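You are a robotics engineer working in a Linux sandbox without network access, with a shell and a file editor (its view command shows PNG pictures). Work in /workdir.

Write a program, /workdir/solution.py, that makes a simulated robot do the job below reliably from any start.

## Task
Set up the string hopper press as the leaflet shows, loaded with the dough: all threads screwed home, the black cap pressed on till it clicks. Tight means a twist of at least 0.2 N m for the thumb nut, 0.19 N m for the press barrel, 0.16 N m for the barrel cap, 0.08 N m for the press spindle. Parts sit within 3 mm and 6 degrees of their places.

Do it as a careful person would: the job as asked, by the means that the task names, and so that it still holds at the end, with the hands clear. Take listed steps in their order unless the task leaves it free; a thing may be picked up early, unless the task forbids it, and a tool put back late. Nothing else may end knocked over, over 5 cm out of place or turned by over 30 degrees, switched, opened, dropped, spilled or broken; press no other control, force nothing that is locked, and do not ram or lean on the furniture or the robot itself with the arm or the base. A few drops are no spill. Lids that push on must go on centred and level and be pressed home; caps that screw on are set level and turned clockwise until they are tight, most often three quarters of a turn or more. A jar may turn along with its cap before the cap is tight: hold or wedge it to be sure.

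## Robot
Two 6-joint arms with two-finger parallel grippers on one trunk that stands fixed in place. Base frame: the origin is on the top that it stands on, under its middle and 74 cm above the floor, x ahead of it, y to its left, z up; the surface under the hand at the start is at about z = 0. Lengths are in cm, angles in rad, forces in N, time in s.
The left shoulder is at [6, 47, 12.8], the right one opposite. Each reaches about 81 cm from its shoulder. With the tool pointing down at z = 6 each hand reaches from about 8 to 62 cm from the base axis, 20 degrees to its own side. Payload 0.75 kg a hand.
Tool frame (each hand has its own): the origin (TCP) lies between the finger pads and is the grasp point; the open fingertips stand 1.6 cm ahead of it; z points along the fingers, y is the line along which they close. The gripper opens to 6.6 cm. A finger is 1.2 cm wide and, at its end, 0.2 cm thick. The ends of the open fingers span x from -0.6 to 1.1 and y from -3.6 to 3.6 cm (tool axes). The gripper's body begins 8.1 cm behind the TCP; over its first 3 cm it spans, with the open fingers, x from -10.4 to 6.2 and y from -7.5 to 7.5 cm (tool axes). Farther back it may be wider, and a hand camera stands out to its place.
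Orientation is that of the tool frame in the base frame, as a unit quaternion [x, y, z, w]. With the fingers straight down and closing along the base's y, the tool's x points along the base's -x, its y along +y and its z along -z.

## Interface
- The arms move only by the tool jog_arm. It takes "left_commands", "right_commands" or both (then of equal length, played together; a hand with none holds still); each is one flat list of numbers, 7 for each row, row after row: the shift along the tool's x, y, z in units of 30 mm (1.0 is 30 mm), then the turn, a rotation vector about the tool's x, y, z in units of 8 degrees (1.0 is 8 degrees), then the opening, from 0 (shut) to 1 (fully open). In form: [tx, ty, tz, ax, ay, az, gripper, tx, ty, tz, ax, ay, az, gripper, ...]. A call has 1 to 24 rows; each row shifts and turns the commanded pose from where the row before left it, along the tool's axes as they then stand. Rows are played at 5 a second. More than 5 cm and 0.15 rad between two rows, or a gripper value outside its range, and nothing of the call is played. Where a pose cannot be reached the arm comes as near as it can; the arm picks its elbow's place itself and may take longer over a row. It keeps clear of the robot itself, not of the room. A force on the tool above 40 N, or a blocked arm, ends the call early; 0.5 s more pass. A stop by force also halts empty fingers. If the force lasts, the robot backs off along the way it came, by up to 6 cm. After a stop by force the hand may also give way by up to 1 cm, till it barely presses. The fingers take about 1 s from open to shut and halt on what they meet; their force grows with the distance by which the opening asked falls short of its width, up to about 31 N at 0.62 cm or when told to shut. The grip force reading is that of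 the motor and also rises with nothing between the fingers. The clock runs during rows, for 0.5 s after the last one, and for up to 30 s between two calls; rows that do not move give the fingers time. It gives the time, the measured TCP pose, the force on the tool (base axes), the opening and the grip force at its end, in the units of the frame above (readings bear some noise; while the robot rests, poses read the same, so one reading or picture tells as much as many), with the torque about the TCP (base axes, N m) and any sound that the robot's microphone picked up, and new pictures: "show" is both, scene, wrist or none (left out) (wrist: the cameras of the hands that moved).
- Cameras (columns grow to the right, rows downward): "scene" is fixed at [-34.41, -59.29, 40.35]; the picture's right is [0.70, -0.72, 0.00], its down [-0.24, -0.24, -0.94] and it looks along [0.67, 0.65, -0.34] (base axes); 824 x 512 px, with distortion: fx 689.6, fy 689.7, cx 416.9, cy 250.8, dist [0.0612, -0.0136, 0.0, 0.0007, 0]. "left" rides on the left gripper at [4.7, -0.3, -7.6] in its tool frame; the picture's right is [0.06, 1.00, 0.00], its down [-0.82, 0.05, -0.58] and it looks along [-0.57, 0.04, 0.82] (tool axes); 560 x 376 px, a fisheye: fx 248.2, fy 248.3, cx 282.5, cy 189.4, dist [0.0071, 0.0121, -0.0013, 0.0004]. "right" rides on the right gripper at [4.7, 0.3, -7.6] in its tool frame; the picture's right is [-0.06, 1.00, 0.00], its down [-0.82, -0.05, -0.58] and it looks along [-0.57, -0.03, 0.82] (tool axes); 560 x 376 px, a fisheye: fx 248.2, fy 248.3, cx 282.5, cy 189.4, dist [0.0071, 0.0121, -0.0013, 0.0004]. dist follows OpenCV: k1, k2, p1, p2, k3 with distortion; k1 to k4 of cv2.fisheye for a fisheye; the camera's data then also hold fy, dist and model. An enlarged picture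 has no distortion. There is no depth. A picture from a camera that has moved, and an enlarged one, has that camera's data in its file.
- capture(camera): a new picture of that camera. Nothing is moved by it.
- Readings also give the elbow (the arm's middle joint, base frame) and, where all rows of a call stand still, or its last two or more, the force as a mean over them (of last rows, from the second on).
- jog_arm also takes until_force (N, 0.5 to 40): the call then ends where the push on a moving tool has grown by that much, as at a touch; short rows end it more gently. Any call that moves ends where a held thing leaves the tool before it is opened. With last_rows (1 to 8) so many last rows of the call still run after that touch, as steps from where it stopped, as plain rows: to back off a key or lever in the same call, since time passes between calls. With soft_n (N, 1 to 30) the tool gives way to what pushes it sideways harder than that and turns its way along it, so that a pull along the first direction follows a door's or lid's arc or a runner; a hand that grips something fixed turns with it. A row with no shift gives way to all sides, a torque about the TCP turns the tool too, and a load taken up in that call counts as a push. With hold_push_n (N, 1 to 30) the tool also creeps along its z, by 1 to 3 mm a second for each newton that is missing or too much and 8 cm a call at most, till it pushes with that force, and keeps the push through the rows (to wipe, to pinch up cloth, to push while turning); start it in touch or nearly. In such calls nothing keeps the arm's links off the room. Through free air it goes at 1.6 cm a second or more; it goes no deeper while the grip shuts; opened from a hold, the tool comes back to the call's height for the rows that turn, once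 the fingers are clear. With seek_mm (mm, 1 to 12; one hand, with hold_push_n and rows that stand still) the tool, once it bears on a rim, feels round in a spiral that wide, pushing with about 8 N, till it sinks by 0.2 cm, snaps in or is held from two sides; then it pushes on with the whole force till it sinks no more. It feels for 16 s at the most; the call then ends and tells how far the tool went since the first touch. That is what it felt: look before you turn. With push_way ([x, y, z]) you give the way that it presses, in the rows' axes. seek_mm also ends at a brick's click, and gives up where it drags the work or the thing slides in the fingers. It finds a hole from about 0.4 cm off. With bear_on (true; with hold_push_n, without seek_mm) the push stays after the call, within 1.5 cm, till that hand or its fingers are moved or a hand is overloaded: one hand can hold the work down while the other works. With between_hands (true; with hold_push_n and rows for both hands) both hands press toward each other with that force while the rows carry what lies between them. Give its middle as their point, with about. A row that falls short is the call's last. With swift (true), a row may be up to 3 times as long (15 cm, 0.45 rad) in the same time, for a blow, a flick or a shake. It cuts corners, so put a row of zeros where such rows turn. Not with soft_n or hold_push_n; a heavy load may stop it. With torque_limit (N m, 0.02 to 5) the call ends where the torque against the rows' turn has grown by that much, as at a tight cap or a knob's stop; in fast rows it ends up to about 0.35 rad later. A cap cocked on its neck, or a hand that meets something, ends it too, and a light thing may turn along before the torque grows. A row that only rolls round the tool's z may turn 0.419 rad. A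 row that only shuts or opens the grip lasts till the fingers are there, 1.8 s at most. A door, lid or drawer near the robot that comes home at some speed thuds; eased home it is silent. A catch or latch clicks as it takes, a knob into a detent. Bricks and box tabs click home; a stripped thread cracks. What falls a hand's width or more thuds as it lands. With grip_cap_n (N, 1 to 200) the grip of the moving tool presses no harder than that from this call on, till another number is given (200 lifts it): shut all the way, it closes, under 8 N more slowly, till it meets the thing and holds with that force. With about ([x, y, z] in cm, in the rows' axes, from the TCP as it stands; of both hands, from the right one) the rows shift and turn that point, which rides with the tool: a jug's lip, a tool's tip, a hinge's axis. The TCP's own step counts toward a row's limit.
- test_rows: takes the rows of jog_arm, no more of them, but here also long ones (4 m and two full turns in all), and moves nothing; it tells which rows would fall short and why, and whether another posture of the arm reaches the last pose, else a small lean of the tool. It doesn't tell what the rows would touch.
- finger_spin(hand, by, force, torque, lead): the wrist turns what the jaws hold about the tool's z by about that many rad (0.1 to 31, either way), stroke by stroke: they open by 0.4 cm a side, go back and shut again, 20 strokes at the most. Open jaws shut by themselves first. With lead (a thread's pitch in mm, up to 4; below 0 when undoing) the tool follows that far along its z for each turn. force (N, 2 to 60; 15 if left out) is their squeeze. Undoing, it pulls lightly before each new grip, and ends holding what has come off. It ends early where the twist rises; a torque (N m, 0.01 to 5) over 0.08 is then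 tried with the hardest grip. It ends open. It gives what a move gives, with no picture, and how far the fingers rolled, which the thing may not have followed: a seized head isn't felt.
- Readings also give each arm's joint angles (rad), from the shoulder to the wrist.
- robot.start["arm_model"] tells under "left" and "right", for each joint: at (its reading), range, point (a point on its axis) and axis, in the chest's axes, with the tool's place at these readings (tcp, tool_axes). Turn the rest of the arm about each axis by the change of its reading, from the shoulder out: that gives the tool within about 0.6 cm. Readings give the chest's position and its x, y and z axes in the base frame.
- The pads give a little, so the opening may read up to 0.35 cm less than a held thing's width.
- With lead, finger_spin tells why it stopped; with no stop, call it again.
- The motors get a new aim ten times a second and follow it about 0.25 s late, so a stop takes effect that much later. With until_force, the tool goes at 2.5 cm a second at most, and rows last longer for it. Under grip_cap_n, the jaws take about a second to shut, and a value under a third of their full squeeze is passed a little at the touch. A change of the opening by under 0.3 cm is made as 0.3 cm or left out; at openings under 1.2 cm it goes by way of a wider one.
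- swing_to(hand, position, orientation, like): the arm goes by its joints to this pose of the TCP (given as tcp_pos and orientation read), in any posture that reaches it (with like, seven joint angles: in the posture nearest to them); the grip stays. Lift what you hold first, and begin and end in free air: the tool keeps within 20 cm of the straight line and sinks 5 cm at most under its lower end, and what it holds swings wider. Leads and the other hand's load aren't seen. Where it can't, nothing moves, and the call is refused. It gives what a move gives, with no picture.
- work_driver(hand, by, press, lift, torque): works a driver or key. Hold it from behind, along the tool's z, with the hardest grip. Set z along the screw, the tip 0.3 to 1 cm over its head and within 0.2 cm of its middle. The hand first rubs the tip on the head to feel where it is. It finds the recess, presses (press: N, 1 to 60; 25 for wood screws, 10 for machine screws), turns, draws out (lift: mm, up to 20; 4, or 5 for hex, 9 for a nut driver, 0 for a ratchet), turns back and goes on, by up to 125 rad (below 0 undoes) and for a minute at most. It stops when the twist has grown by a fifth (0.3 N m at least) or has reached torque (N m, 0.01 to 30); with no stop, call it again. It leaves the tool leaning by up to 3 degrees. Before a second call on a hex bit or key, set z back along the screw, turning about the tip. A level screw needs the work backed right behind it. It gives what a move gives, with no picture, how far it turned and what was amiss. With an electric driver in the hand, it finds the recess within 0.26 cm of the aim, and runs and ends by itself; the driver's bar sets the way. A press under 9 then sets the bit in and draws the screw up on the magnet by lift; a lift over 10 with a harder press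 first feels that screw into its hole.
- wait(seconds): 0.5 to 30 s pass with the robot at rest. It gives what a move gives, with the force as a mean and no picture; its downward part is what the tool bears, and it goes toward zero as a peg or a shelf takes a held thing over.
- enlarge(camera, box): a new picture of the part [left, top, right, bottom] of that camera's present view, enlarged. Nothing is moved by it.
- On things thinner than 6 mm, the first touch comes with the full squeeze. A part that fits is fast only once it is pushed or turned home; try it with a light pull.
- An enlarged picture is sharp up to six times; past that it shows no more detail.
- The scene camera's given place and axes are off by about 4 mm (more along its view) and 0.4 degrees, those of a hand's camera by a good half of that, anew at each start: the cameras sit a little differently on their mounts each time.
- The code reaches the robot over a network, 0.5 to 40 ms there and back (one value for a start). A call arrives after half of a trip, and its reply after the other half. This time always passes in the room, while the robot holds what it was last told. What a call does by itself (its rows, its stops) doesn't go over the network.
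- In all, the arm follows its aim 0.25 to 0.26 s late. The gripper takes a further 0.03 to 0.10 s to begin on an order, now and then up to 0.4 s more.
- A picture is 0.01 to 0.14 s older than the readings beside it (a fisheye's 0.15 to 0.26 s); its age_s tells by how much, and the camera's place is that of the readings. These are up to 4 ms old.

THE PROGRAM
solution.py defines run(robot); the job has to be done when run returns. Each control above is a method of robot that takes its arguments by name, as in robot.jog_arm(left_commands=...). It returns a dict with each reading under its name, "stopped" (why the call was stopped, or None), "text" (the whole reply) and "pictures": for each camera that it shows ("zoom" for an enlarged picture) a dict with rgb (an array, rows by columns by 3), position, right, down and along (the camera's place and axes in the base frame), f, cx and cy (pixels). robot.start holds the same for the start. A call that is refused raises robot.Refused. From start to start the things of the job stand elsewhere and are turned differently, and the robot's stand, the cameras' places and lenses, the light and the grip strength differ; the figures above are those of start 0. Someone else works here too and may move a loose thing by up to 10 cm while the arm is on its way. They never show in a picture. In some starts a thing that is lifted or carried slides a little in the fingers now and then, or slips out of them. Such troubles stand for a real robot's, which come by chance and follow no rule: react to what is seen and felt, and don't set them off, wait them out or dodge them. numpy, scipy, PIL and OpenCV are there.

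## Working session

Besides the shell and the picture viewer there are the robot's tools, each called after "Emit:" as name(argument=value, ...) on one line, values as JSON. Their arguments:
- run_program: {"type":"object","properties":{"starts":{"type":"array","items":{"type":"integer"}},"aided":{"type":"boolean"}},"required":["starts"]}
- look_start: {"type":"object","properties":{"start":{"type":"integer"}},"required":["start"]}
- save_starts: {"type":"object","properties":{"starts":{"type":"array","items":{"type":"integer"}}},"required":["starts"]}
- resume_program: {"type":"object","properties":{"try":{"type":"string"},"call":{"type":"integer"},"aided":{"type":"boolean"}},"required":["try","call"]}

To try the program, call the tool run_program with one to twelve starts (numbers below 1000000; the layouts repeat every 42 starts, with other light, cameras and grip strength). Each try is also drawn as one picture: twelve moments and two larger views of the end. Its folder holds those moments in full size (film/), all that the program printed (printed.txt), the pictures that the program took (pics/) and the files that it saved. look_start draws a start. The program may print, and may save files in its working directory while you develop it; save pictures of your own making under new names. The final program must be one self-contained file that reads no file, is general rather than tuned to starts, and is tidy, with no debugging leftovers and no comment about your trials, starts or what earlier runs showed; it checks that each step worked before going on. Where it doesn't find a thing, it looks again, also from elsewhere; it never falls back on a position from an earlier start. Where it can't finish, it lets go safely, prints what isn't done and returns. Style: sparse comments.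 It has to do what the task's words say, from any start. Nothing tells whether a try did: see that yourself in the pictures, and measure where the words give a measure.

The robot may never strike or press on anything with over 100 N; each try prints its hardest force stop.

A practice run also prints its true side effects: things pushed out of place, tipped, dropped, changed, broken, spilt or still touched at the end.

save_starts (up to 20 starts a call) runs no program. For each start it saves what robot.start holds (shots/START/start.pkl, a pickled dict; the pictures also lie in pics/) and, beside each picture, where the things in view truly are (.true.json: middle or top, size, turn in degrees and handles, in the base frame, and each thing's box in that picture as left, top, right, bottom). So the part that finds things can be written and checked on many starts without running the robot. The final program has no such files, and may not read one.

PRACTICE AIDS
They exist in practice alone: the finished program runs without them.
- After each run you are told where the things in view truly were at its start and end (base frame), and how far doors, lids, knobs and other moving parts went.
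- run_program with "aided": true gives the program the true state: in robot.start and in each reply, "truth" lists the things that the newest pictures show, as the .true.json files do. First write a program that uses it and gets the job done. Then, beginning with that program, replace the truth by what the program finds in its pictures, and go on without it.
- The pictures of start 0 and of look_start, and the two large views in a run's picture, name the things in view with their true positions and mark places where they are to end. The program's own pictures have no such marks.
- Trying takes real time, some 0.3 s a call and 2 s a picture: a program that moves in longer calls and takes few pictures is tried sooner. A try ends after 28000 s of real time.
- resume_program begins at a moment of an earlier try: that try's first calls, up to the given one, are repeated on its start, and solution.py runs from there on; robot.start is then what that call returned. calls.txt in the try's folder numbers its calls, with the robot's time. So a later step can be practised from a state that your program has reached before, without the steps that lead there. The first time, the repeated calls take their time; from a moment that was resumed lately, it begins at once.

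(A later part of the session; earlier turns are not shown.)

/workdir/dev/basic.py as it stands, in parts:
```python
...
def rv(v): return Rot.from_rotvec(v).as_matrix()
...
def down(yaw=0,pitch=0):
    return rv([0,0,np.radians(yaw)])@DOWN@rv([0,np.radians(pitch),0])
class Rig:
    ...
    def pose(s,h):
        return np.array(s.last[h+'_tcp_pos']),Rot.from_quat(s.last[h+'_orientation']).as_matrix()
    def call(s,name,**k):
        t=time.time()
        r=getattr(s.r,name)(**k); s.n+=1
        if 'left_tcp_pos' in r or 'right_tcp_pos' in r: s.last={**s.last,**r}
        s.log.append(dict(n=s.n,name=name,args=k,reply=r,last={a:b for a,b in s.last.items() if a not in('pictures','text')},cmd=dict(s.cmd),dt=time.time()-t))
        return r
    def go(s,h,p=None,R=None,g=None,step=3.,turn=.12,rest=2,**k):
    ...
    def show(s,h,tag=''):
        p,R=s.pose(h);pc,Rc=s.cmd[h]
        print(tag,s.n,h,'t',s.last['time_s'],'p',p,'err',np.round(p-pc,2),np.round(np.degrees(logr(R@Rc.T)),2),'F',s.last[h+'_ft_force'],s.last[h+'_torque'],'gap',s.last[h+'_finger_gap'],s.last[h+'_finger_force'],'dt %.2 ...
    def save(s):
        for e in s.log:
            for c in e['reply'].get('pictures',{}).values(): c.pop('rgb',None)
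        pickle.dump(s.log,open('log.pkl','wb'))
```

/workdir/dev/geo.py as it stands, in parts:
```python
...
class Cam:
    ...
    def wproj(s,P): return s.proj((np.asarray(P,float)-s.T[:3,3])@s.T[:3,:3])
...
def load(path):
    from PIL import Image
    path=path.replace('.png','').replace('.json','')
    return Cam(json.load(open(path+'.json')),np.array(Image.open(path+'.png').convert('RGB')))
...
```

View /tmp/a.png

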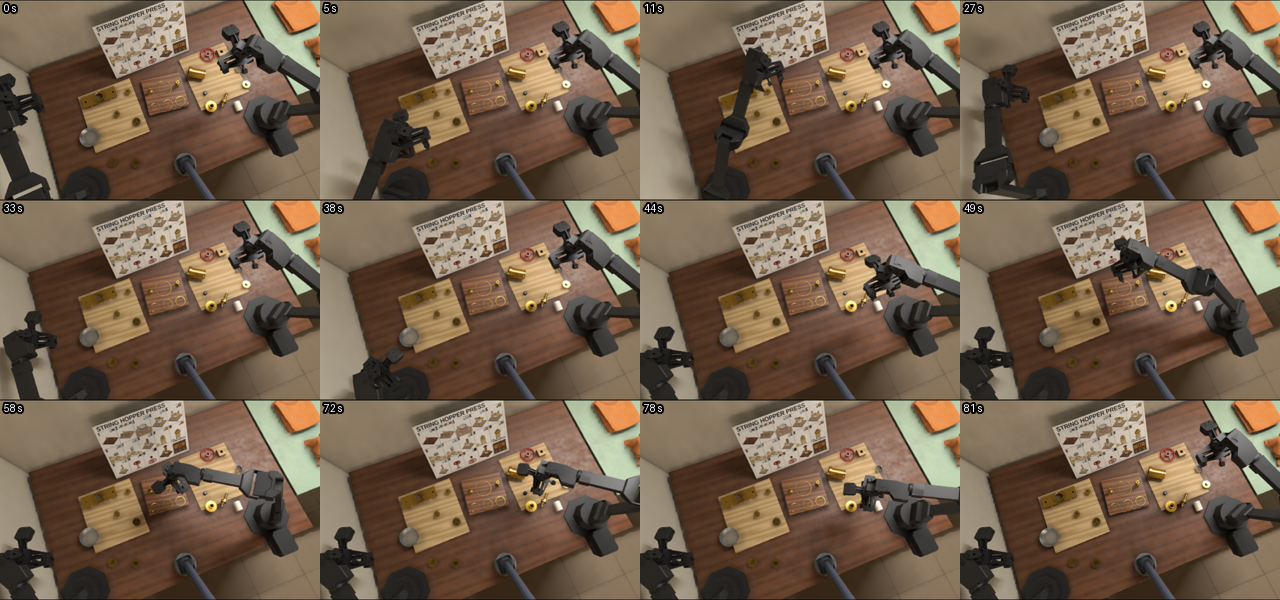

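```bash
cd /workdir
cat > dev/data.py <<'EOF'
import pickle,glob,os,sys,json,numpy as np
from geo import *
from PIL import Image,ImageDraw
def pics(run):
    L=pickle.load(open(f'{run}/log.pkl','rb'))
    fs=sorted(glob.glob(f'{run}/pics/*.png'))
    fs=[f for f in fs if not os.path.basename(f).startswith('000_')]
    es=[e for e in L if e['reply'].get('pictures')]
    assert len(fs)==len(es),(len(fs),len(es))
    return [(e.get('tag'),e['args'].get('camera'),f,e) for e,f in zip(es,fs)]
def truth(s):
    d={}
    for c in ['scene','left','right']:
        for t in json.load(open(f'/workdir/shots/{s}/pics/000_{c}.true.json'))['things']:
            d[(t['name'],tuple(t['centre']))]=t
    return list(d.values())
def montage(ims,path,cols=6,w=280):
    ims=[Image.open(i) if isinstance(i,str) else Image.fromarray(i) if isinstance(i,np.ndarray) else i for i in ims]
    ims=[i.convert('RGB').resize((w,int(i.height*w/i.width)),Image.LANCZOS) for i in ims]
    h=max(i.height for i in ims);M=Image.new('RGB',(cols*w,h*((len(ims)+cols-1)//cols)))
    for k,i in enumerate(ims): M.paste(i,(k%cols*w,k//cols*h))
    M.save(path)
EOF
cd dev; python3 - <<'EOF'
from data import *
ims=[]
for n in ['thumb nut','press spindle','press barrel','barrel cap','press piston','wheel cap']:
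    l=[]
    for s in (4,7,8,14,19,1):
        c=[f for t,h,f,e in pics(f'../runs/005_start{s}') if t==n]
        l.append(c[0] if s!=19 else c[-1])
    ims+=l
montage(ims,'/tmp/a.png',6,260)
EOF
```

```text
(no output)
```

View /tmp/a.png

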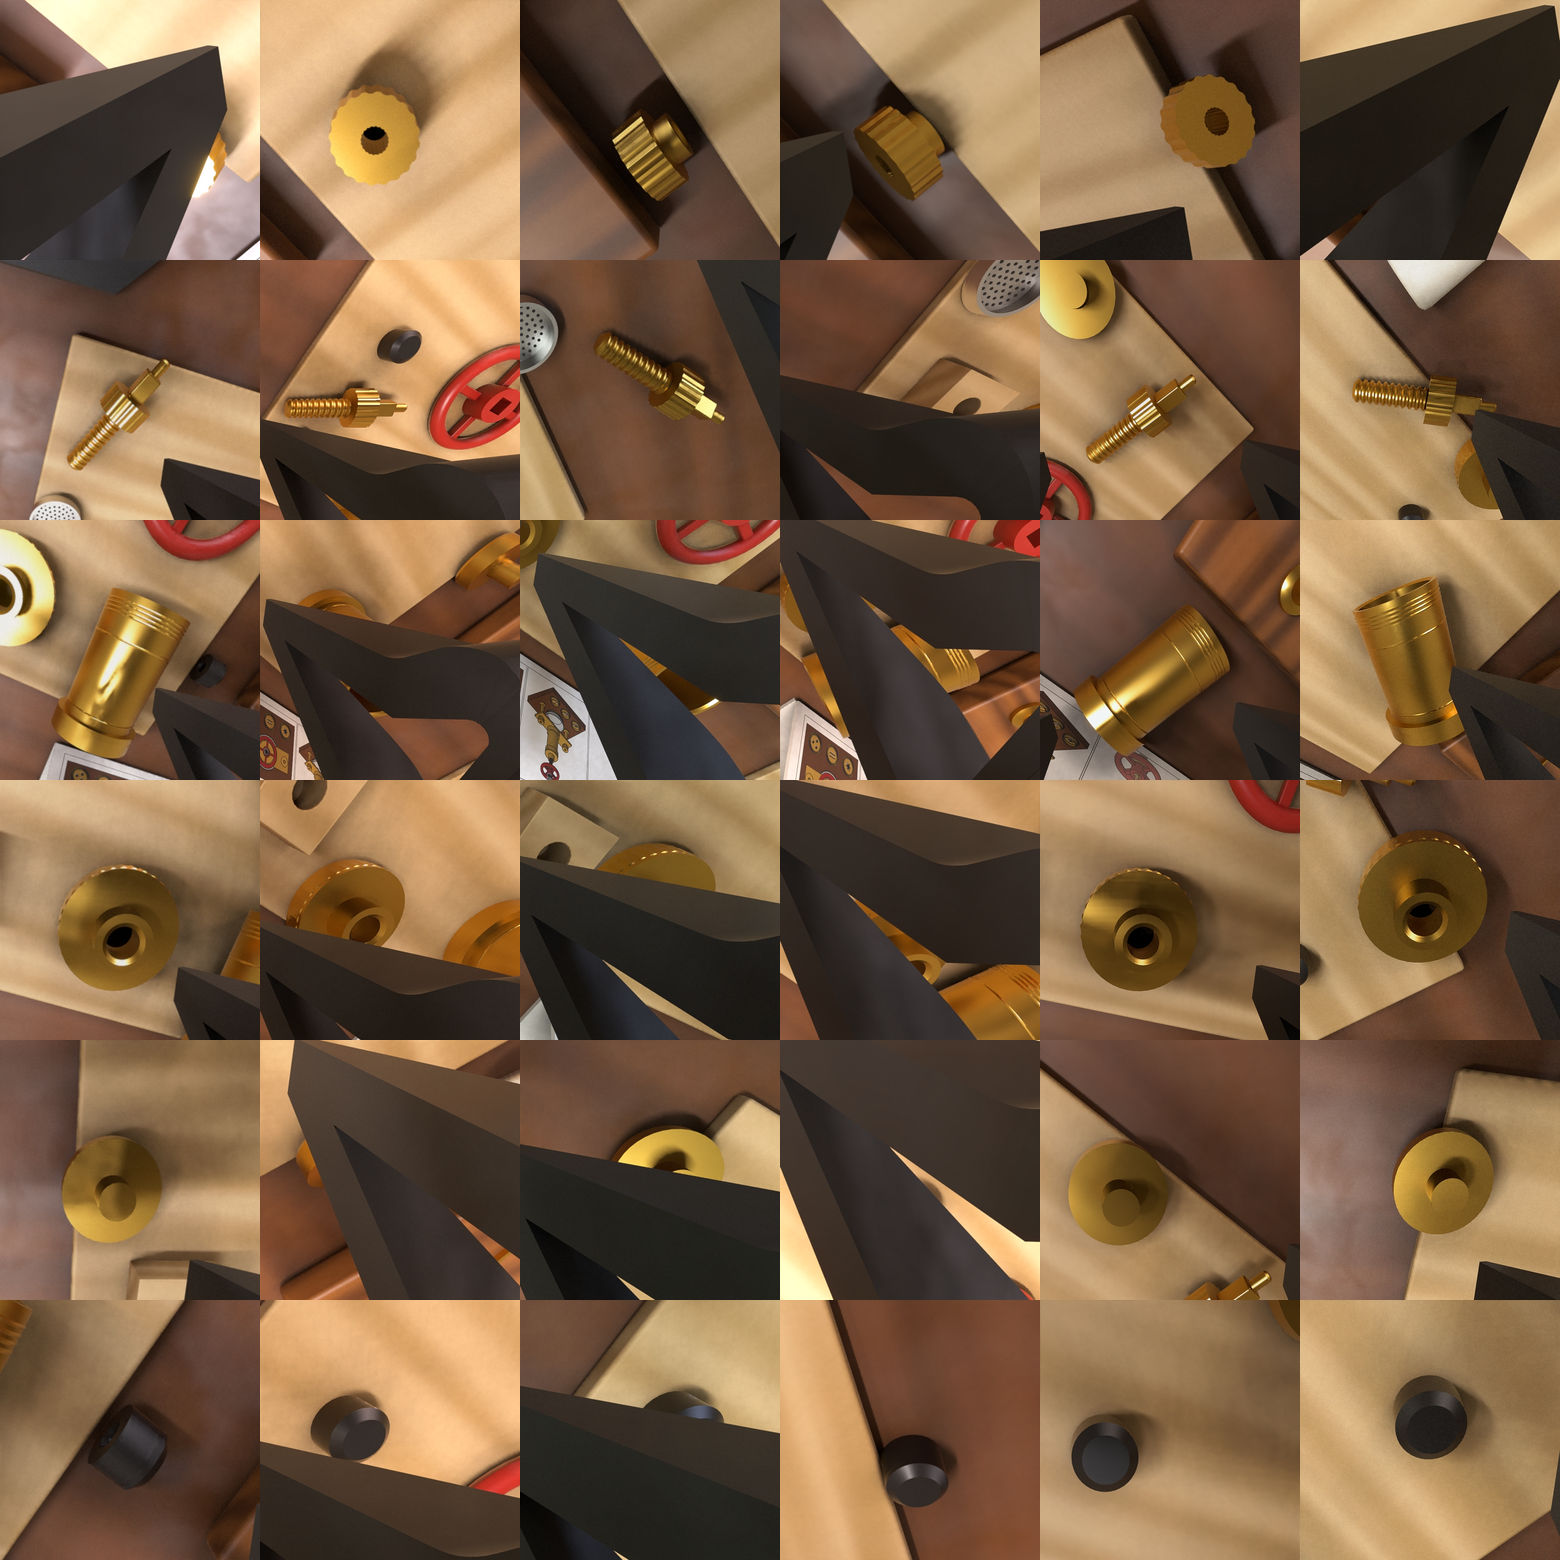

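```bash
cd /workdir/dev; python3 - <<'EOF'
from data import *
import re
np.set_printoptions(precision=2,suppress=True,linewidth=200)
for s in (7,4):
    L=pickle.load(open(f'/workdir/runs/005_start{s}/log.pkl','rb'));last=None
    for e in L:
        if e['name']!='jog_arm':continue
        h='left' if 'left_commands' in e['args'] else 'right'
        x=[l for l in e['reply']['text'].split('\n') if not re.match(r'(left_|right_|chest|time_s|\w+ joints allow)',l)]
        err=np.array(e['last'][h+'_tcp_pos'])-e['cmd'][h][0]
        if x or (np.linalg.norm(err)>2 and last!=h): print(s,e['n'],h,e['cmd'][h][0],err,e['last'][h+'_joint angles'],x,len(e['args'][h+'_commands'])//7)
        if np.linalg.norm(err)>2: last=h
print(e['reply'].keys())
EOF
```

```text
7 40 right [30.4  6.8 22. ] [  3.59 -13.36   1.41] [0.876, 0.805, 0.0, 0.311, 0.274, 2.201, 1.019] ['right hand out of reach, approached as far as the arm can: row 9 (row 9: joint 5 at its end (1 is at the shoulder); short by 2.0 cm and 0.0 rad)'] 15
4 9 left [34.6 -3.5 22. ] [ 1.88 12.5   1.82] [0.808, 0.766, 0.0, 0.37, 0.262, 2.183, 0.935] ['left hand out of reach, approached as far as the arm can: row 8 (row 8: joint 5 at its end (1 is at the shoulder); short by 1.1 cm and 0.0 rad)'] 14
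4 38 right [34.6 -3.5 22. ] [ 0.77 -3.18  0.54] [0.86, 0.834, 0.0, 0.278, 0.253, 2.189, 0.993] ['right hand out of reach, approached as far as the arm can: row 9 (row 9: joint 5 at its end (1 is at the shoulder); short by 0.4 cm and 0.0 rad)'] 12
dict_keys(['stopped', 'text', 'time_s', 'left_tcp_pos', 'left_orientation', 'left_ft_force', 'left_mean force', 'left_torque', 'left_finger_gap', 'left_finger_force', 'left_joint angles', 'left_elbow', 'right_tcp_pos', 'right_orientation', 'right_ft_force', 'right_mean force', 'right_torque', 'right_finger_gap', 'right_finger_force', 'right_joint angles', 'right_elbow', "right joints allow a turn about the tool's z of", 'chest position', 'chest axes', 'truth', 'pictures'])
```

```bash
cd /workdir
cd dev; python3 - <<'EOF'
from data import *
np.set_printoptions(precision=2,suppress=True,linewidth=200)
c=load('/workdir/runs/001_start0/pics/006_zoom')
R=rv([0,0,np.radians(-94)]);o=np.array([29.8,6.9,0])
for z in (2.0,2.3):
  print(z,(c.hit([[77,281],[385,440],[727,320],[412,191]],z)-o)@R)
print('bottom',(c.hit([[78,313],[385,488],[726,356]],0.3)-o)@R)
print('rings',(c.hit([[186,284],[280,331],[384,382],[439,282]],2.5)-o)@R)
print('posts top',(c.hit([[334,99],[560,180]],9)-o)@R)
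print('posts foot',(c.hit([[335,240],[555,337]],2.2)-o)@R)
ims=[f for t,h,f,e in pics('../runs/005_start4') if t=='base' and 'zoom' in f]+[f for t,h,f,e in pics('../runs/005_start14') if t=='base' and 'zoom' in f][:1]
for s,n in((7,'press bridge'),(7,'steel saucer'),(4,'hand wheel'),(7,'star disc'),(7,'ribbon disc'),(7,'noodle disc'),(4,'steel disc'),(4,'dough roll'),(14,'steel saucer')):
    ims+=[f for t,h,f,e in pics(f'../runs/005_start{s}') if t==n][:1]
montage(ims,'/tmp/a.png',4,400)
EOF
```

```text
2.0 [[-12.55  -8.15   2.  ]
 [  8.83  -8.4    2.  ]
 [  9.52   9.83   2.  ]
 [-11.7   10.51   2.  ]]
2.3 [[-11.9   -8.55   2.3 ]
 [  9.32  -8.8    2.3 ]
 [ 10.     9.29   2.3 ]
 [-11.06   9.96   2.3 ]]
bottom [[-12.95  -7.95   0.3 ]
 [  9.28  -8.8    0.3 ]
 [  9.47   9.93   0.3 ]]
rings [[-8.02 -5.5   2.5 ]
 [-1.17 -5.65  2.5 ]
 [ 5.6  -5.74  2.5 ]
 [-0.89  2.8   2.5 ]]
posts top [[-8.36  3.13  9.  ]
 [ 6.28  3.05  9.  ]]
posts foot [[-8.53  3.16  2.2 ]
 [ 6.33  2.84  2.2 ]]
```

View /tmp/a.png

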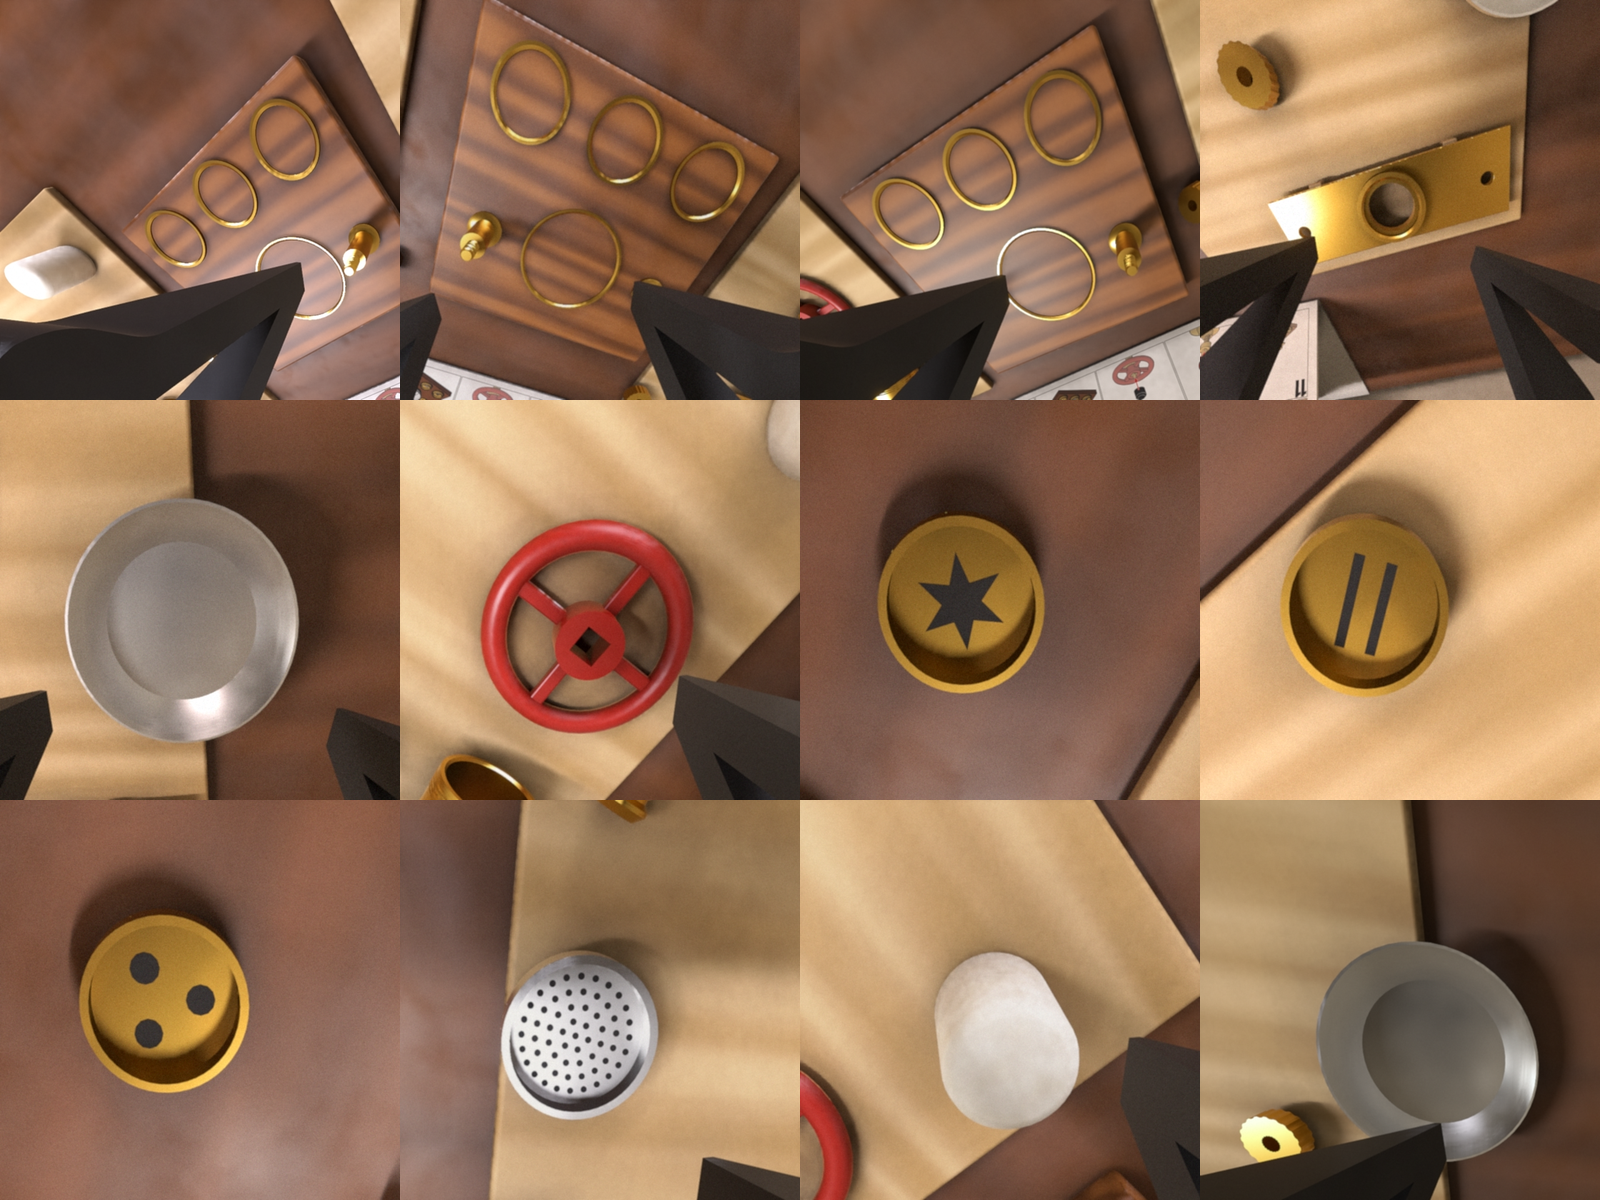

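```bash
cd /workdir; cat > /tmp/main.py <<'EOF'
def run(robot):
    g=Rig(robot)
    def settle(h,p,R,**k):
        g.go(h,p,R,**k)
        for i in range(2):
            e=np.array(p)-g.pose(h)[0]
            g.go(h,g.cmd[h][0]+e*.9,R)
    g.go('left',[32,25,24],down())
    g.go('right',[30,-15,22],down(20))
    R=down(10)
    settle('right',[30,-2.4,13],R)
    g.call('capture',camera='right')
    settle('right',[30,-2.4,5.5],R)
    g.call('capture',camera='right')
    g.go('right',g=0,rest=0);g.show('right')
    g.call('capture',camera='right')
    for i in range(4):
        r=g.go('right',g.cmd['right'][0]+[-3.5,-.3,0],step=.5);g.show('right')
    g.go('right',g=1,rest=0)
    g.go('right',g.cmd['right'][0]+[0,0,12])
    g.call('capture',camera='right')
    g.save()
EOF
cat dev/basic.py /tmp/main.py > solution.py
```

```text
(no output)
```

Emit:
run_program(starts=[3], aided=true)

```text
start 3: the program ran to its end; ended at 28 s after 19 calls; force stops 0; side effects: none; picture: runs/006_start3/film.png
truly, at the start (base frame, cm): press base middle [37.7, -4.0, 4.5], turned 10.0 degrees; steel saucer middle [29.2, 32.6, 1.9], turned -171.0 degrees; press bridge middle [46.0, 27.5, 2.6], turned -90.0 degrees; steel disc middle [20.9, -20.0, 1.5], turned 126.0 degrees; star disc middle [5.2, 28.6, 0.6], turned 129.0 degrees; ribbon disc middle [6.5, 15.7, 0.6], turned 126.0 degrees; noodle disc middle [14.1, 17.2, 0.6], turned 107.0 degrees; dough roll middle [38.8, -36.7, 3.3], turned -3.0 degrees; press piston middle [22.3, -45.8, 2.1], turned -145.0 degrees; hand wheel middle [35.6, -22.3, 1.7], turned 67.0 degrees; thumb nut middle [35.9, 23.4, 1.8], turned -55.0 degrees; thumb nut middle [37.3, 14.2, 1.8], turned 173.0 degrees; press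 barrel middle [45.3, -22.7, 5.2], turned 90.0 degrees; barrel cap middle [45.3, -31.5, 2.6], turned 90.0 degrees; press spindle middle [26.8, -36.8, 2.2], turned 8.0 degrees; wheel cap middle [37.5, -42.9, 1.7], turned -105.0 degrees
truly, at the end (base frame, cm): press base middle [37.6, -3.8, 4.5], turned 10.0 degrees; steel saucer middle [29.2, 32.6, 1.9], turned -171.0 degrees; press bridge middle [46.0, 27.5, 2.6], turned -90.0 degrees; steel disc middle [20.9, -20.0, 1.5], turned 126.0 degrees; star disc middle [5.2, 28.6, 0.6], turned 129.0 degrees; ribbon disc middle [6.5, 15.7, 0.6], turned 126.0 degrees; noodle disc middle [14.1, 17.2, 0.6], turned 107.0 degrees; dough roll middle [38.8, -36.7, 3.3], turned -3.0 degrees; press piston middle [22.3, -45.8, 2.1], turned -145.0 degrees; hand wheel middle [35.6, -22.3, 1.7], turned 67.0 degrees; thumb nut middle [35.9, 23.4, 1.8], turned -55.0 degrees; thumb nut middle [37.3, 14.2, 1.8], turned 173.0 degrees; press barrel middle [45.3, -22.7, 5.2], turned 90.0 degrees; barrel cap middle [45.3, -31.5, 2.6], turned 90.0 degrees; press spindle middle [26.8, -36.8, 2.2], turned 8.0 degrees; wheel cap middle [37.5, -42.9, 1.7], turned -105.0 degrees
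 11 right t 14.6 p [30.1  -2.52  5.19] err [ 0.31 -0.11  0.21] [-0.32 -0.26 -0.02] F [-2.5, -6.2, 2.5] [-0.04, -0.1, 0.03] gap 1.53 30.9 dt 1.92
STOP stopped in row 8 (right hand): the held thing left the tool; the commanded pose is now the measured one
 13 right t 17.0 p [26.6  -2.95  3.51] err [ 0.31 -0.24 -1.47] [-1.9   0.64  0.1 ] F [-0.8, -1.3, 0.0] [-0.02, -0.01, 0.04] gap 0.0 23.0 dt 1.93
 14 right t 19.6 p [23.16 -3.42  2.61] err [ 0.37 -0.41 -2.37] [-2.96  1.01  0.21] F [4.6, 10.4, -1.4] [-0.22, 0.14, 0.0] gap 0.0 22.6 dt 1.57
 15 right t 22.1 p [19.73 -3.69  2.72] err [ 0.44 -0.38 -2.26] [-2.94  0.78  0.1 ] F [4.0, 9.7, -1.7] [-0.16, 0.11, 0.0] gap 0.0 22.1 dt 2.30
 16 right t 24.6 p [16.25 -3.97  2.83] err [ 0.46 -0.36 -2.15] [-2.92  0.55  0.21] F [3.5, 10.9, -1.8] [-0.22, 0.06, 0.03] gap 0.0 22.5 dt 2.36
```

```bash
cd /workdir/dev; python3 - <<'EOF'
from data import *
montage([f for t,h,f,e in pics('../runs/006_start3')],'/tmp/a.png',2,560)
L=pickle.load(open('../runs/006_start3/log.pkl','rb'))
for e in L[9:13]: print(e['n'],e['reply']['text'][:200].replace('\n',' | '),[e['last'].get('right_'+k) for k in('tcp_pos','ft_force','torque','finger_gap')])
EOF
```

```text
10 taken [[30.06, -2.41, 5.35], [0.4, -0.4, 3.6], [-0.21, 0.1, 0.02], 6.6]
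11 time_s: 14.6 | left_tcp_pos: [32.09, 25.01, 23.64] | left_orientation: [-0.002, 1.0, -0.001, -0.004] | left_ft_force: [2.9, -3.7, 2.0] | left_mean force: [3.86, -3.44, 1.4] | left_torque: [0.09, 0.05, 0.02] | lef [[30.1, -2.52, 5.19], [-2.5, -6.2, 2.5], [-0.04, -0.1, 0.03], 1.53]
12 taken [[30.1, -2.52, 5.19], [-2.5, -6.2, 2.5], [-0.04, -0.1, 0.03], 1.53]
13 time_s: 17.0 | left_tcp_pos: [32.08, 25.02, 23.65] | left_orientation: [-0.002, 1.0, -0.002, -0.004] | left_ft_force: [0.1, -1.1, 0.3] | left_torque: [0.04, 0.08, -0.01] | left_finger_gap: 6.6 | left_finger_force [[26.6, -2.95, 3.51], [-0.8, -1.3, 0.0], [-0.02, -0.01, 0.04], 0.0]
```

View /tmp/a.png

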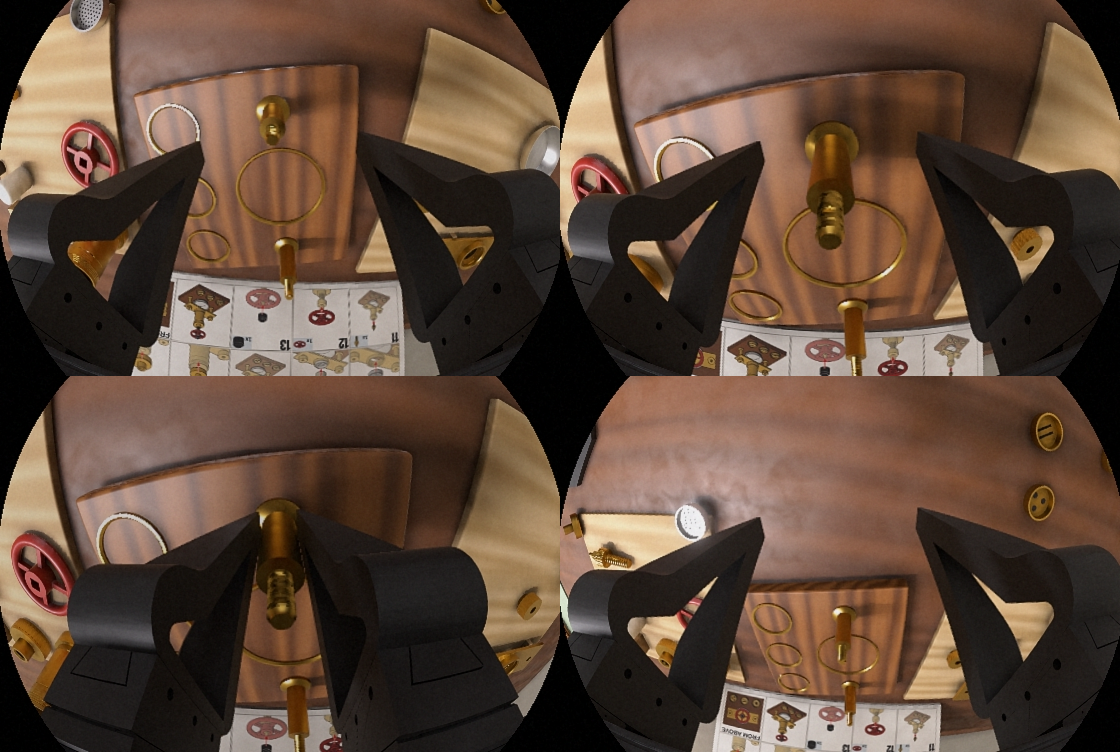

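```bash
cd /workdir; cat > /tmp/main.py <<'EOF'
def run(robot):
    g=Rig(robot)
    def settle(h,p,R,**k):
        g.go(h,p,R,**k)
        for i in range(2):
            e=np.array(p)-g.pose(h)[0]
            g.go(h,g.cmd[h][0]+e*.9,R)
    g.go('left',[32,25,24],down())
    g.go('right',[30,-15,22],down(60))
    R=down(90)
    settle('right',[30,-2.4,13],R)
    settle('right',[30,-2.4,4.8],R)
    g.go('right',g=0,rest=0);g.show('right')
    g.call('capture',camera='right')
    for i in range(7):
        r=g.go('right',g.cmd['right'][0]+[-2,0,0],step=.4);g.show('right')
        if r['stopped']: break
    g.call('capture',camera='right')
    g.go('right',g=.6,rest=0)
    g.go('right',g.cmd['right'][0]+[0,0,12])
    g.call('capture',camera='right')
    g.save()
EOF
cat dev/basic.py /tmp/main.py > solution.py
```

```text
(no output)
```

Emit:
run_program(starts=[3], aided=true)

```text
start 3: the program ran to its end; ended at 31 s after 21 calls; force stops 0; side effects: none; picture: runs/007_start3/film.png
truly, at the start (base frame, cm): press base middle [37.7, -4.0, 4.5], turned 10.0 degrees; steel saucer middle [29.2, 32.6, 1.9], turned -171.0 degrees; press bridge middle [46.0, 27.5, 2.6], turned -90.0 degrees; steel disc middle [20.9, -20.0, 1.5], turned 126.0 degrees; star disc middle [5.2, 28.6, 0.6], turned 129.0 degrees; ribbon disc middle [6.5, 15.7, 0.6], turned 126.0 degrees; noodle disc middle [14.1, 17.2, 0.6], turned 107.0 degrees; dough roll middle [38.8, -36.7, 3.3], turned -3.0 degrees; press piston middle [22.3, -45.8, 2.1], turned -145.0 degrees; hand wheel middle [35.6, -22.3, 1.7], turned 67.0 degrees; thumb nut middle [35.9, 23.4, 1.8], turned -55.0 degrees; thumb nut middle [37.3, 14.2, 1.8], turned 173.0 degrees; press barrel middle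 [45.3, -22.7, 5.2], turned 90.0 degrees; barrel cap middle [45.3, -31.5, 2.6], turned 90.0 degrees; press spindle middle [26.8, -36.8, 2.2], turned 8.0 degrees; wheel cap middle [37.5, -42.9, 1.7], turned -105.0 degrees
truly, at the end (base frame, cm): press base middle [24.5, -4.2, 4.5], turned 12.0 degrees; steel saucer middle [29.2, 32.6, 1.9], turned -171.0 degrees; press bridge middle [46.0, 27.5, 2.6], turned -90.0 degrees; steel disc middle [20.9, -20.0, 1.5], turned 126.0 degrees; star disc middle [5.2, 28.6, 0.6], turned 129.0 degrees; ribbon disc middle [6.5, 15.7, 0.6], turned 126.0 degrees; noodle disc middle [14.1, 17.2, 0.6], turned 107.0 degrees; dough roll middle [38.8, -36.7, 3.3], turned -3.0 degrees; press piston middle [22.3, -45.8, 2.1], turned -145.0 degrees; hand wheel middle [35.6, -22.3, 1.7], turned 67.0 degrees; thumb nut middle [35.9, 23.4, 1.8], turned -55.0 degrees; thumb nut middle [37.3, 14.2, 1.8], turned 173.0 degrees; press barrel middle [45.3, -22.7, 5.2], turned 90.0 degrees; barrel cap middle [45.3, -31.5, 2.6], turned 90.0 degrees; press spindle middle [26.8, -36.8, 2.2], turned 8.0 degrees; wheel cap middle [37.5, -42.9, 1.7], turned -105.0 degrees
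 9 right t 15.1 p [30.41 -2.51  4.62] err [ 0.59 -0.13  0.23] [-0.   -0.81 -0.49] F [3.9, 2.9, 5.0] [-0.2, -0.09, -0.04] gap 1.6 31.1 dt 1.41
 11 right t 17.0 p [29.82 -2.76  4.58] err [ 2.   -0.38  0.19] [-0.08 -1.86 -0.65] F [15.4, 10.3, 6.7] [-0.12, -0.23, 0.07] gap 1.56 31.1 dt 2.39
 12 right t 18.9 p [28.25 -2.99  4.56] err [ 2.43 -0.61  0.17] [-0.32 -2.27 -0.97] F [15.0, 5.9, 8.2] [-0.09, -0.35, 0.05] gap 1.56 30.8 dt 3.20
 13 right t 20.9 p [26.14 -2.84  4.46] err [ 2.32 -0.46  0.07] [-0.41 -2.03 -0.89] F [16.2, 9.2, 7.5] [-0.17, -0.22, 0.02] gap 1.56 30.3 dt 2.11
 14 right t 22.8 p [23.96 -2.81  4.39] err [ 2.14 -0.43 -0.  ] [-0.65 -2.11 -0.81] F [14.1, 6.9, 5.9] [-0.13, -0.35, 0.05] gap 1.56 30.7 dt 2.38
 15 right t 24.7 p [21.98 -2.74  4.32] err [ 2.16 -0.36 -0.07] [-0.65 -1.94 -0.65] F [13.5, 7.9, 6.1] [-0.18, -0.29, 0.07] gap 1.56 30.7 dt 2.70
 16 right t 26.6 p [19.99 -2.69  4.24] err [ 2.17 -0.31 -0.15] [-0.57 -2.19 -0.65] F [12.6, 4.6, 6.5] [-0.06, -0.49, 0.1] gap 1.56 31.1 dt 2.11
 17 right t 28.5 p [17.85 -2.64  4.2 ] err [ 2.03 -0.26 -0.19] [-0.65 -2.11 -0.65] F [11.2, 7.2, 5.2] [-0.16, -0.3, 0.07] gap 1.56 31.0 dt 2.19
```

```bash
cd /workdir
cat > /tmp/main.py <<'EOF'
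import sys; sys.path.insert(0,'/workdir/dev')
from geo import Cam,T
def run(robot):
    g=Rig(robot)
    c=Cam(robot.start['pictures']['scene'])
    tr=robot.start['truth']
    B=[t for t in tr if t['name']=='press base'][0]
    g.go('right',[32,-40,34]); 
    def z(P,tag,w=137):
        u,v=c.wproj(P);h=w*512/824
        if not(0<u<824 and 0<v<512): return
        u=np.clip(u,w/2,824-w/2);v=np.clip(v,h/2,512-h/2)
        g.call('enlarge',camera='scene',box=[int(u-w/2),int(v-h/2),int(u+w/2),int(v+h/2)]); g.log[-1]['tag']=tag
    for t in tr:
        if t['name']=='press base':
            R=rv([0,0,np.radians(t['yaw'])]);o=np.array(t['centre'])*[1,1,0]
            for p in([7.3,2.9,5.5],[-7.3,2.9,5.5],[6.8,-5.6,2],[0,2.9,2]): z(o+R@p,'base')
            z(o+[0,0,4],'base',300)
        else: z(t['centre'],t['name'],137 if t['size'][2]<8 and t['size'][0]<10 else 180)
    y=[t for t in tr if t['name']=='press bridge'][0]['centre'][1]-30.5
    z([56,y-17,4],'leaflet'); z([65,y+9,16],'leaflet'); z([45,y-39,2],'block')
    g.save()
EOF
cat dev/basic.py /tmp/main.py > solution.py
```

```text
(no output)
```

Emit:
run_program(starts=[5,8,16,17], aided=true)

```text
start 5: the program ran to its end; ended at 2 s after 24 calls; force stops 0; side effects: none; picture: runs/008_start5/film.png
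truly, at the start (base frame, cm): press base middle [37.8, -3.7, 4.5], turned 4.0 degrees; steel saucer middle [34.6, 37.9, 1.9], turned 68.0 degrees; press bridge middle [46.0, 27.5, 2.6], turned -90.0 degrees; steel disc middle [39.3, -32.1, 1.5], turned 77.0 degrees; star disc middle [15.3, 26.8, 0.6], turned -180.0 degrees; ribbon disc middle [14.9, 36.5, 0.6], turned -42.0 degrees; noodle disc middle [7.0, 14.2, 0.6], turned -110.0 degrees; dough roll middle [46.8, -19.7, 3.3], turned -54.0 degrees; press piston middle [24.3, -44.6, 2.3], turned -166.0 degrees; hand wheel middle [35.3, -22.4, 1.7], turned 151.0 degrees; thumb nut middle [24.7, 39.0, 1.0], turned -87.0 degrees; thumb nut middle [31.0, 17.1, 1.8], turned 165.0 degrees; press barrel middle [50.2, -34.7, 3.3], turned 148.0 degrees; barrel cap middle [33.7, -43.7, 2.6], turned -64.0 degrees; press spindle middle [25.5, -37.9, 2.2], turned 73.0 degrees; wheel cap middle [19.4, -30.8, 1.2], turned -35.0 degrees
truly, at the end (base frame, cm): press base middle [37.8, -3.7, 4.5], turned 4.0 degrees; steel saucer middle [34.6, 37.9, 1.9], turned 68.0 degrees; press bridge middle [46.0, 27.5, 2.6], turned -90.0 degrees; steel disc middle [39.3, -32.1, 1.5], turned 77.0 degrees; star disc middle [15.3, 26.8, 0.6], turned -180.0 degrees; ribbon disc middle [14.9, 36.5, 0.6], turned -42.0 degrees; noodle disc middle [7.0, 14.2, 0.6], turned -110.0 degrees; dough roll middle [46.8, -19.7, 3.3], turned -54.0 degrees; press piston middle [24.3, -44.6, 2.3], turned -166.0 degrees; hand wheel middle [35.3, -22.4, 1.7], turned 151.0 degrees; thumb nut middle [24.7, 39.0, 1.0], turned -87.0 degrees; thumb nut middle [31.0, 17.1, 1.8], turned 165.0 degrees; press barrel middle [50.2, -34.7, 3.3], turned 148.0 degrees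; barrel cap middle [33.7, -43.7, 2.6], turned -64.0 degrees; press spindle middle [25.5, -37.9, 2.2], turned 73.0 degrees; wheel cap middle [19.4, -30.8, 1.2], turned -35.0 degrees

start 8: the program ran to its end; ended at 4 s after 24 calls; force stops 0; side effects: none; picture: runs/008_start8/film.png
truly, at the start (base frame, cm): press base middle [33.7, 6.1, 4.5], turned -90.0 degrees; steel saucer middle [34.5, 42.0, 1.9], turned -90.0 degrees; press bridge middle [46.0, 37.5, 2.6], turned -90.0 degrees; steel disc middle [19.6, -24.4, 1.2], turned -107.0 degrees; star disc middle [13.8, 34.2, 0.6], turned 85.0 degrees; ribbon disc middle [15.9, 25.2, 0.6], turned 68.0 degrees; noodle disc middle [28.9, 21.9, 1.5], turned -163.0 degrees; dough roll middle [33.9, -22.7, 3.3], turned -105.0 degrees; press piston middle [24.5, -36.3, 1.9], turned 34.0 degrees; hand wheel middle [36.4, -13.6, 1.7], turned 171.0 degrees; thumb nut middle [37.4, 32.0, 1.8], turned -152.0 degrees; thumb nut middle [40.3, 18.5, 1.4], turned 1.0 degrees; press barrel middle [45.3, -12.7, 5.2], turned 90.0 degrees; barrel cap middle [45.2, -23.6, 2.6], turned 128.0 degrees; press spindle middle [13.3, -19.0, 1.3], turned 28.0 degrees; wheel cap middle [33.2, -32.1, 1.7], turned 93.0 degrees
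truly, at the end (base frame, cm): press base middle [33.7, 6.1, 4.5], turned -90.0 degrees; steel saucer middle [34.5, 42.0, 1.9], turned -90.0 degrees; press bridge middle [46.0, 37.5, 2.6], turned -90.0 degrees; steel disc middle [19.6, -24.4, 1.2], turned -107.0 degrees; star disc middle [13.8, 34.2, 0.6], turned 85.0 degrees; ribbon disc middle [15.9, 25.2, 0.6], turned 68.0 degrees; noodle disc middle [28.9, 21.9, 1.5], turned -163.0 degrees; dough roll middle [33.9, -22.7, 3.3], turned -105.0 degrees; press piston middle [24.5, -36.3, 1.9], turned 34.0 degrees; hand wheel middle [36.4, -13.6, 1.7], turned 171.0 degrees; thumb nut middle [37.4, 32.0, 1.8], turned -152.0 degrees; thumb nut middle [40.3, 18.5, 1.4], turned 1.0 degrees; press barrel middle [45.3, -12.7, 5.2], turned 90.0 degrees; barrel cap middle [45.2, -23.6, 2.6], turned 128.0 degrees; press spindle middle [13.3, -19.0, 1.3], turned 28.0 degrees; wheel cap middle [33.2, -32.1, 1.7], turned 93.0 degrees

start 16: the program ran to its end; ended at 3 s after 24 calls; force stops 0; side effects: none; picture: runs/008_start16/film.png
truly, at the start (base frame, cm): press base middle [38.7, 1.7, 4.5], turned -95.0 degrees; steel saucer middle [32.7, 39.0, 1.9], turned -67.0 degrees; press bridge middle [46.0, 32.5, 2.6], turned -90.0 degrees; steel disc middle [21.4, -23.2, 1.5], turned 163.0 degrees; star disc middle [19.9, 22.8, 1.2], turned -171.0 degrees; ribbon disc middle [10.6, 28.2, 0.6], turned 130.0 degrees; noodle disc middle [19.1, 15.5, 1.1], turned -35.0 degrees; dough roll middle [19.9, -30.2, 3.3], turned -1.0 degrees; press piston middle [27.0, -37.9, 2.3], turned -6.0 degrees; hand wheel middle [32.8, -22.2, 1.7], turned -83.0 degrees; thumb nut middle [34.9, 28.3, 1.8],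 turned 18.0 degrees; thumb nut middle [35.7, 20.8, 1.8], turned -64.0 degrees; press barrel middle [42.4, -24.3, 3.6], turned 110.0 degrees; barrel cap middle [50.9, -34.4, 2.3], turned 22.0 degrees; press spindle middle [38.0, -40.5, 1.6], turned -75.0 degrees; wheel cap middle [21.0, -37.0, 1.7], turned -58.0 degrees
truly, at the end (base frame, cm): press base middle [38.7, 1.7, 4.5], turned -95.0 degrees; steel saucer middle [32.7, 39.0, 1.9], turned -67.0 degrees; press bridge middle [46.0, 32.5, 2.6], turned -90.0 degrees; steel disc middle [21.4, -23.2, 1.5], turned 163.0 degrees; star disc middle [19.9, 22.8, 1.2], turned -171.0 degrees; ribbon disc middle [10.6, 28.2, 0.6], turned 130.0 degrees; noodle disc middle [19.1, 15.5, 1.1], turned -35.0 degrees; dough roll middle [19.9, -30.2, 3.3], turned -1.0 degrees; press piston middle [27.0, -37.9, 2.3], turned -6.0 degrees; hand wheel middle [32.8, -22.2, 1.7], turned -83.0 degrees; thumb nut middle [34.9, 28.3, 1.8], turned 18.0 degrees; thumb nut middle [35.7, 20.8, 1.8], turned -64.0 degrees; press barrel middle [42.4, -24.3, 3.6], turned 110.0 degrees; barrel cap middle [50.9, -34.4, 2.3], turned 22.0 degrees; press spindle middle [38.0, -40.5, 1.6], turned -75.0 degrees; wheel cap middle [21.0, -37.0, 1.7], turned -58.0 degrees

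start 17: the program ran to its end; ended at 2 s after 24 calls; force stops 0; side effects: none; picture: runs/008_start17/film.png
truly, at the start (base frame, cm): press base middle [32.2, -4.5, 4.5], turned 0.0 degrees; steel saucer middle [34.2, 38.3, 1.9], turned 53.0 degrees; press bridge middle [46.0, 27.5, 2.6], turned -90.0 degrees; steel disc middle [22.0, -43.7, 1.5], turned 4.0 degrees; star disc middle [10.8, 13.1, 0.6], turned -9.0 degrees; ribbon disc middle [12.2, 26.1, 0.6], turned -95.0 degrees; noodle disc middle [25.8, 26.5, 1.5], turned 93.0 degrees; dough roll middle [16.8, -30.4, 1.6], turned 92.0 degrees; press piston middle [34.5, -41.3, 2.3], turned 8.0 degrees; hand wheel middle [35.2, -26.5, 1.7], turned -90.0 degrees; thumb nut middle [39.6, 25.4, 1.8], turned -170.0 degrees; thumb nut middle [48.6, -12.7, 0.9], turned 164.0 degrees; press barrel middle [45.3, -22.7, 5.2], turned 90.0 degrees; barrel cap middle [46.7, -32.9, 2.6], turned -5.0 degrees; press spindle middle [28.2, -36.7, 2.2], turned 48.0 degrees; wheel cap middle [39.9, -40.9, 1.7], turned -44.0 degrees
truly, at the end (base frame, cm): press base middle [32.2, -4.5, 4.5], turned 0.0 degrees; steel saucer middle [34.2, 38.3, 1.9], turned 53.0 degrees; press bridge middle [46.0, 27.5, 2.6], turned -90.0 degrees; steel disc middle [22.0, -43.7, 1.5], turned 4.0 degrees; star disc middle [10.8, 13.1, 0.6], turned -9.0 degrees; ribbon disc middle [12.2, 26.1, 0.6], turned -95.0 degrees; noodle disc middle [25.8, 26.5, 1.5], turned 93.0 degrees; dough roll middle [16.8, -30.4, 1.6], turned 92.0 degrees; press piston middle [34.5, -41.3, 2.3], turned 8.0 degrees; hand wheel middle [35.2, -26.5, 1.7], turned -90.0 degrees; thumb nut middle [39.6, 25.4, 1.8], turned -170.0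 degrees; thumb nut middle [48.6, -12.7, 0.9], turned 164.0 degrees; press barrel middle [45.3, -22.7, 5.2], turned 90.0 degrees; barrel cap middle [46.7, -32.9, 2.6], turned -5.0 degrees; press spindle middle [28.2, -36.7, 2.2], turned 48.0 degrees; wheel cap middle [39.9, -40.9, 1.7], turned -44.0 degrees
```

```bash
cd /workdir/dev; python3 - <<'EOF'
from data import *
ims=[]
for s in (5,8,16,17): ims+=[f for t,h,f,e in pics(f'../runs/008_start{s}') if t in('leaflet','block')]
montage(ims,'/tmp/a.png',3,420)
EOF
```

```text
(no output)
```

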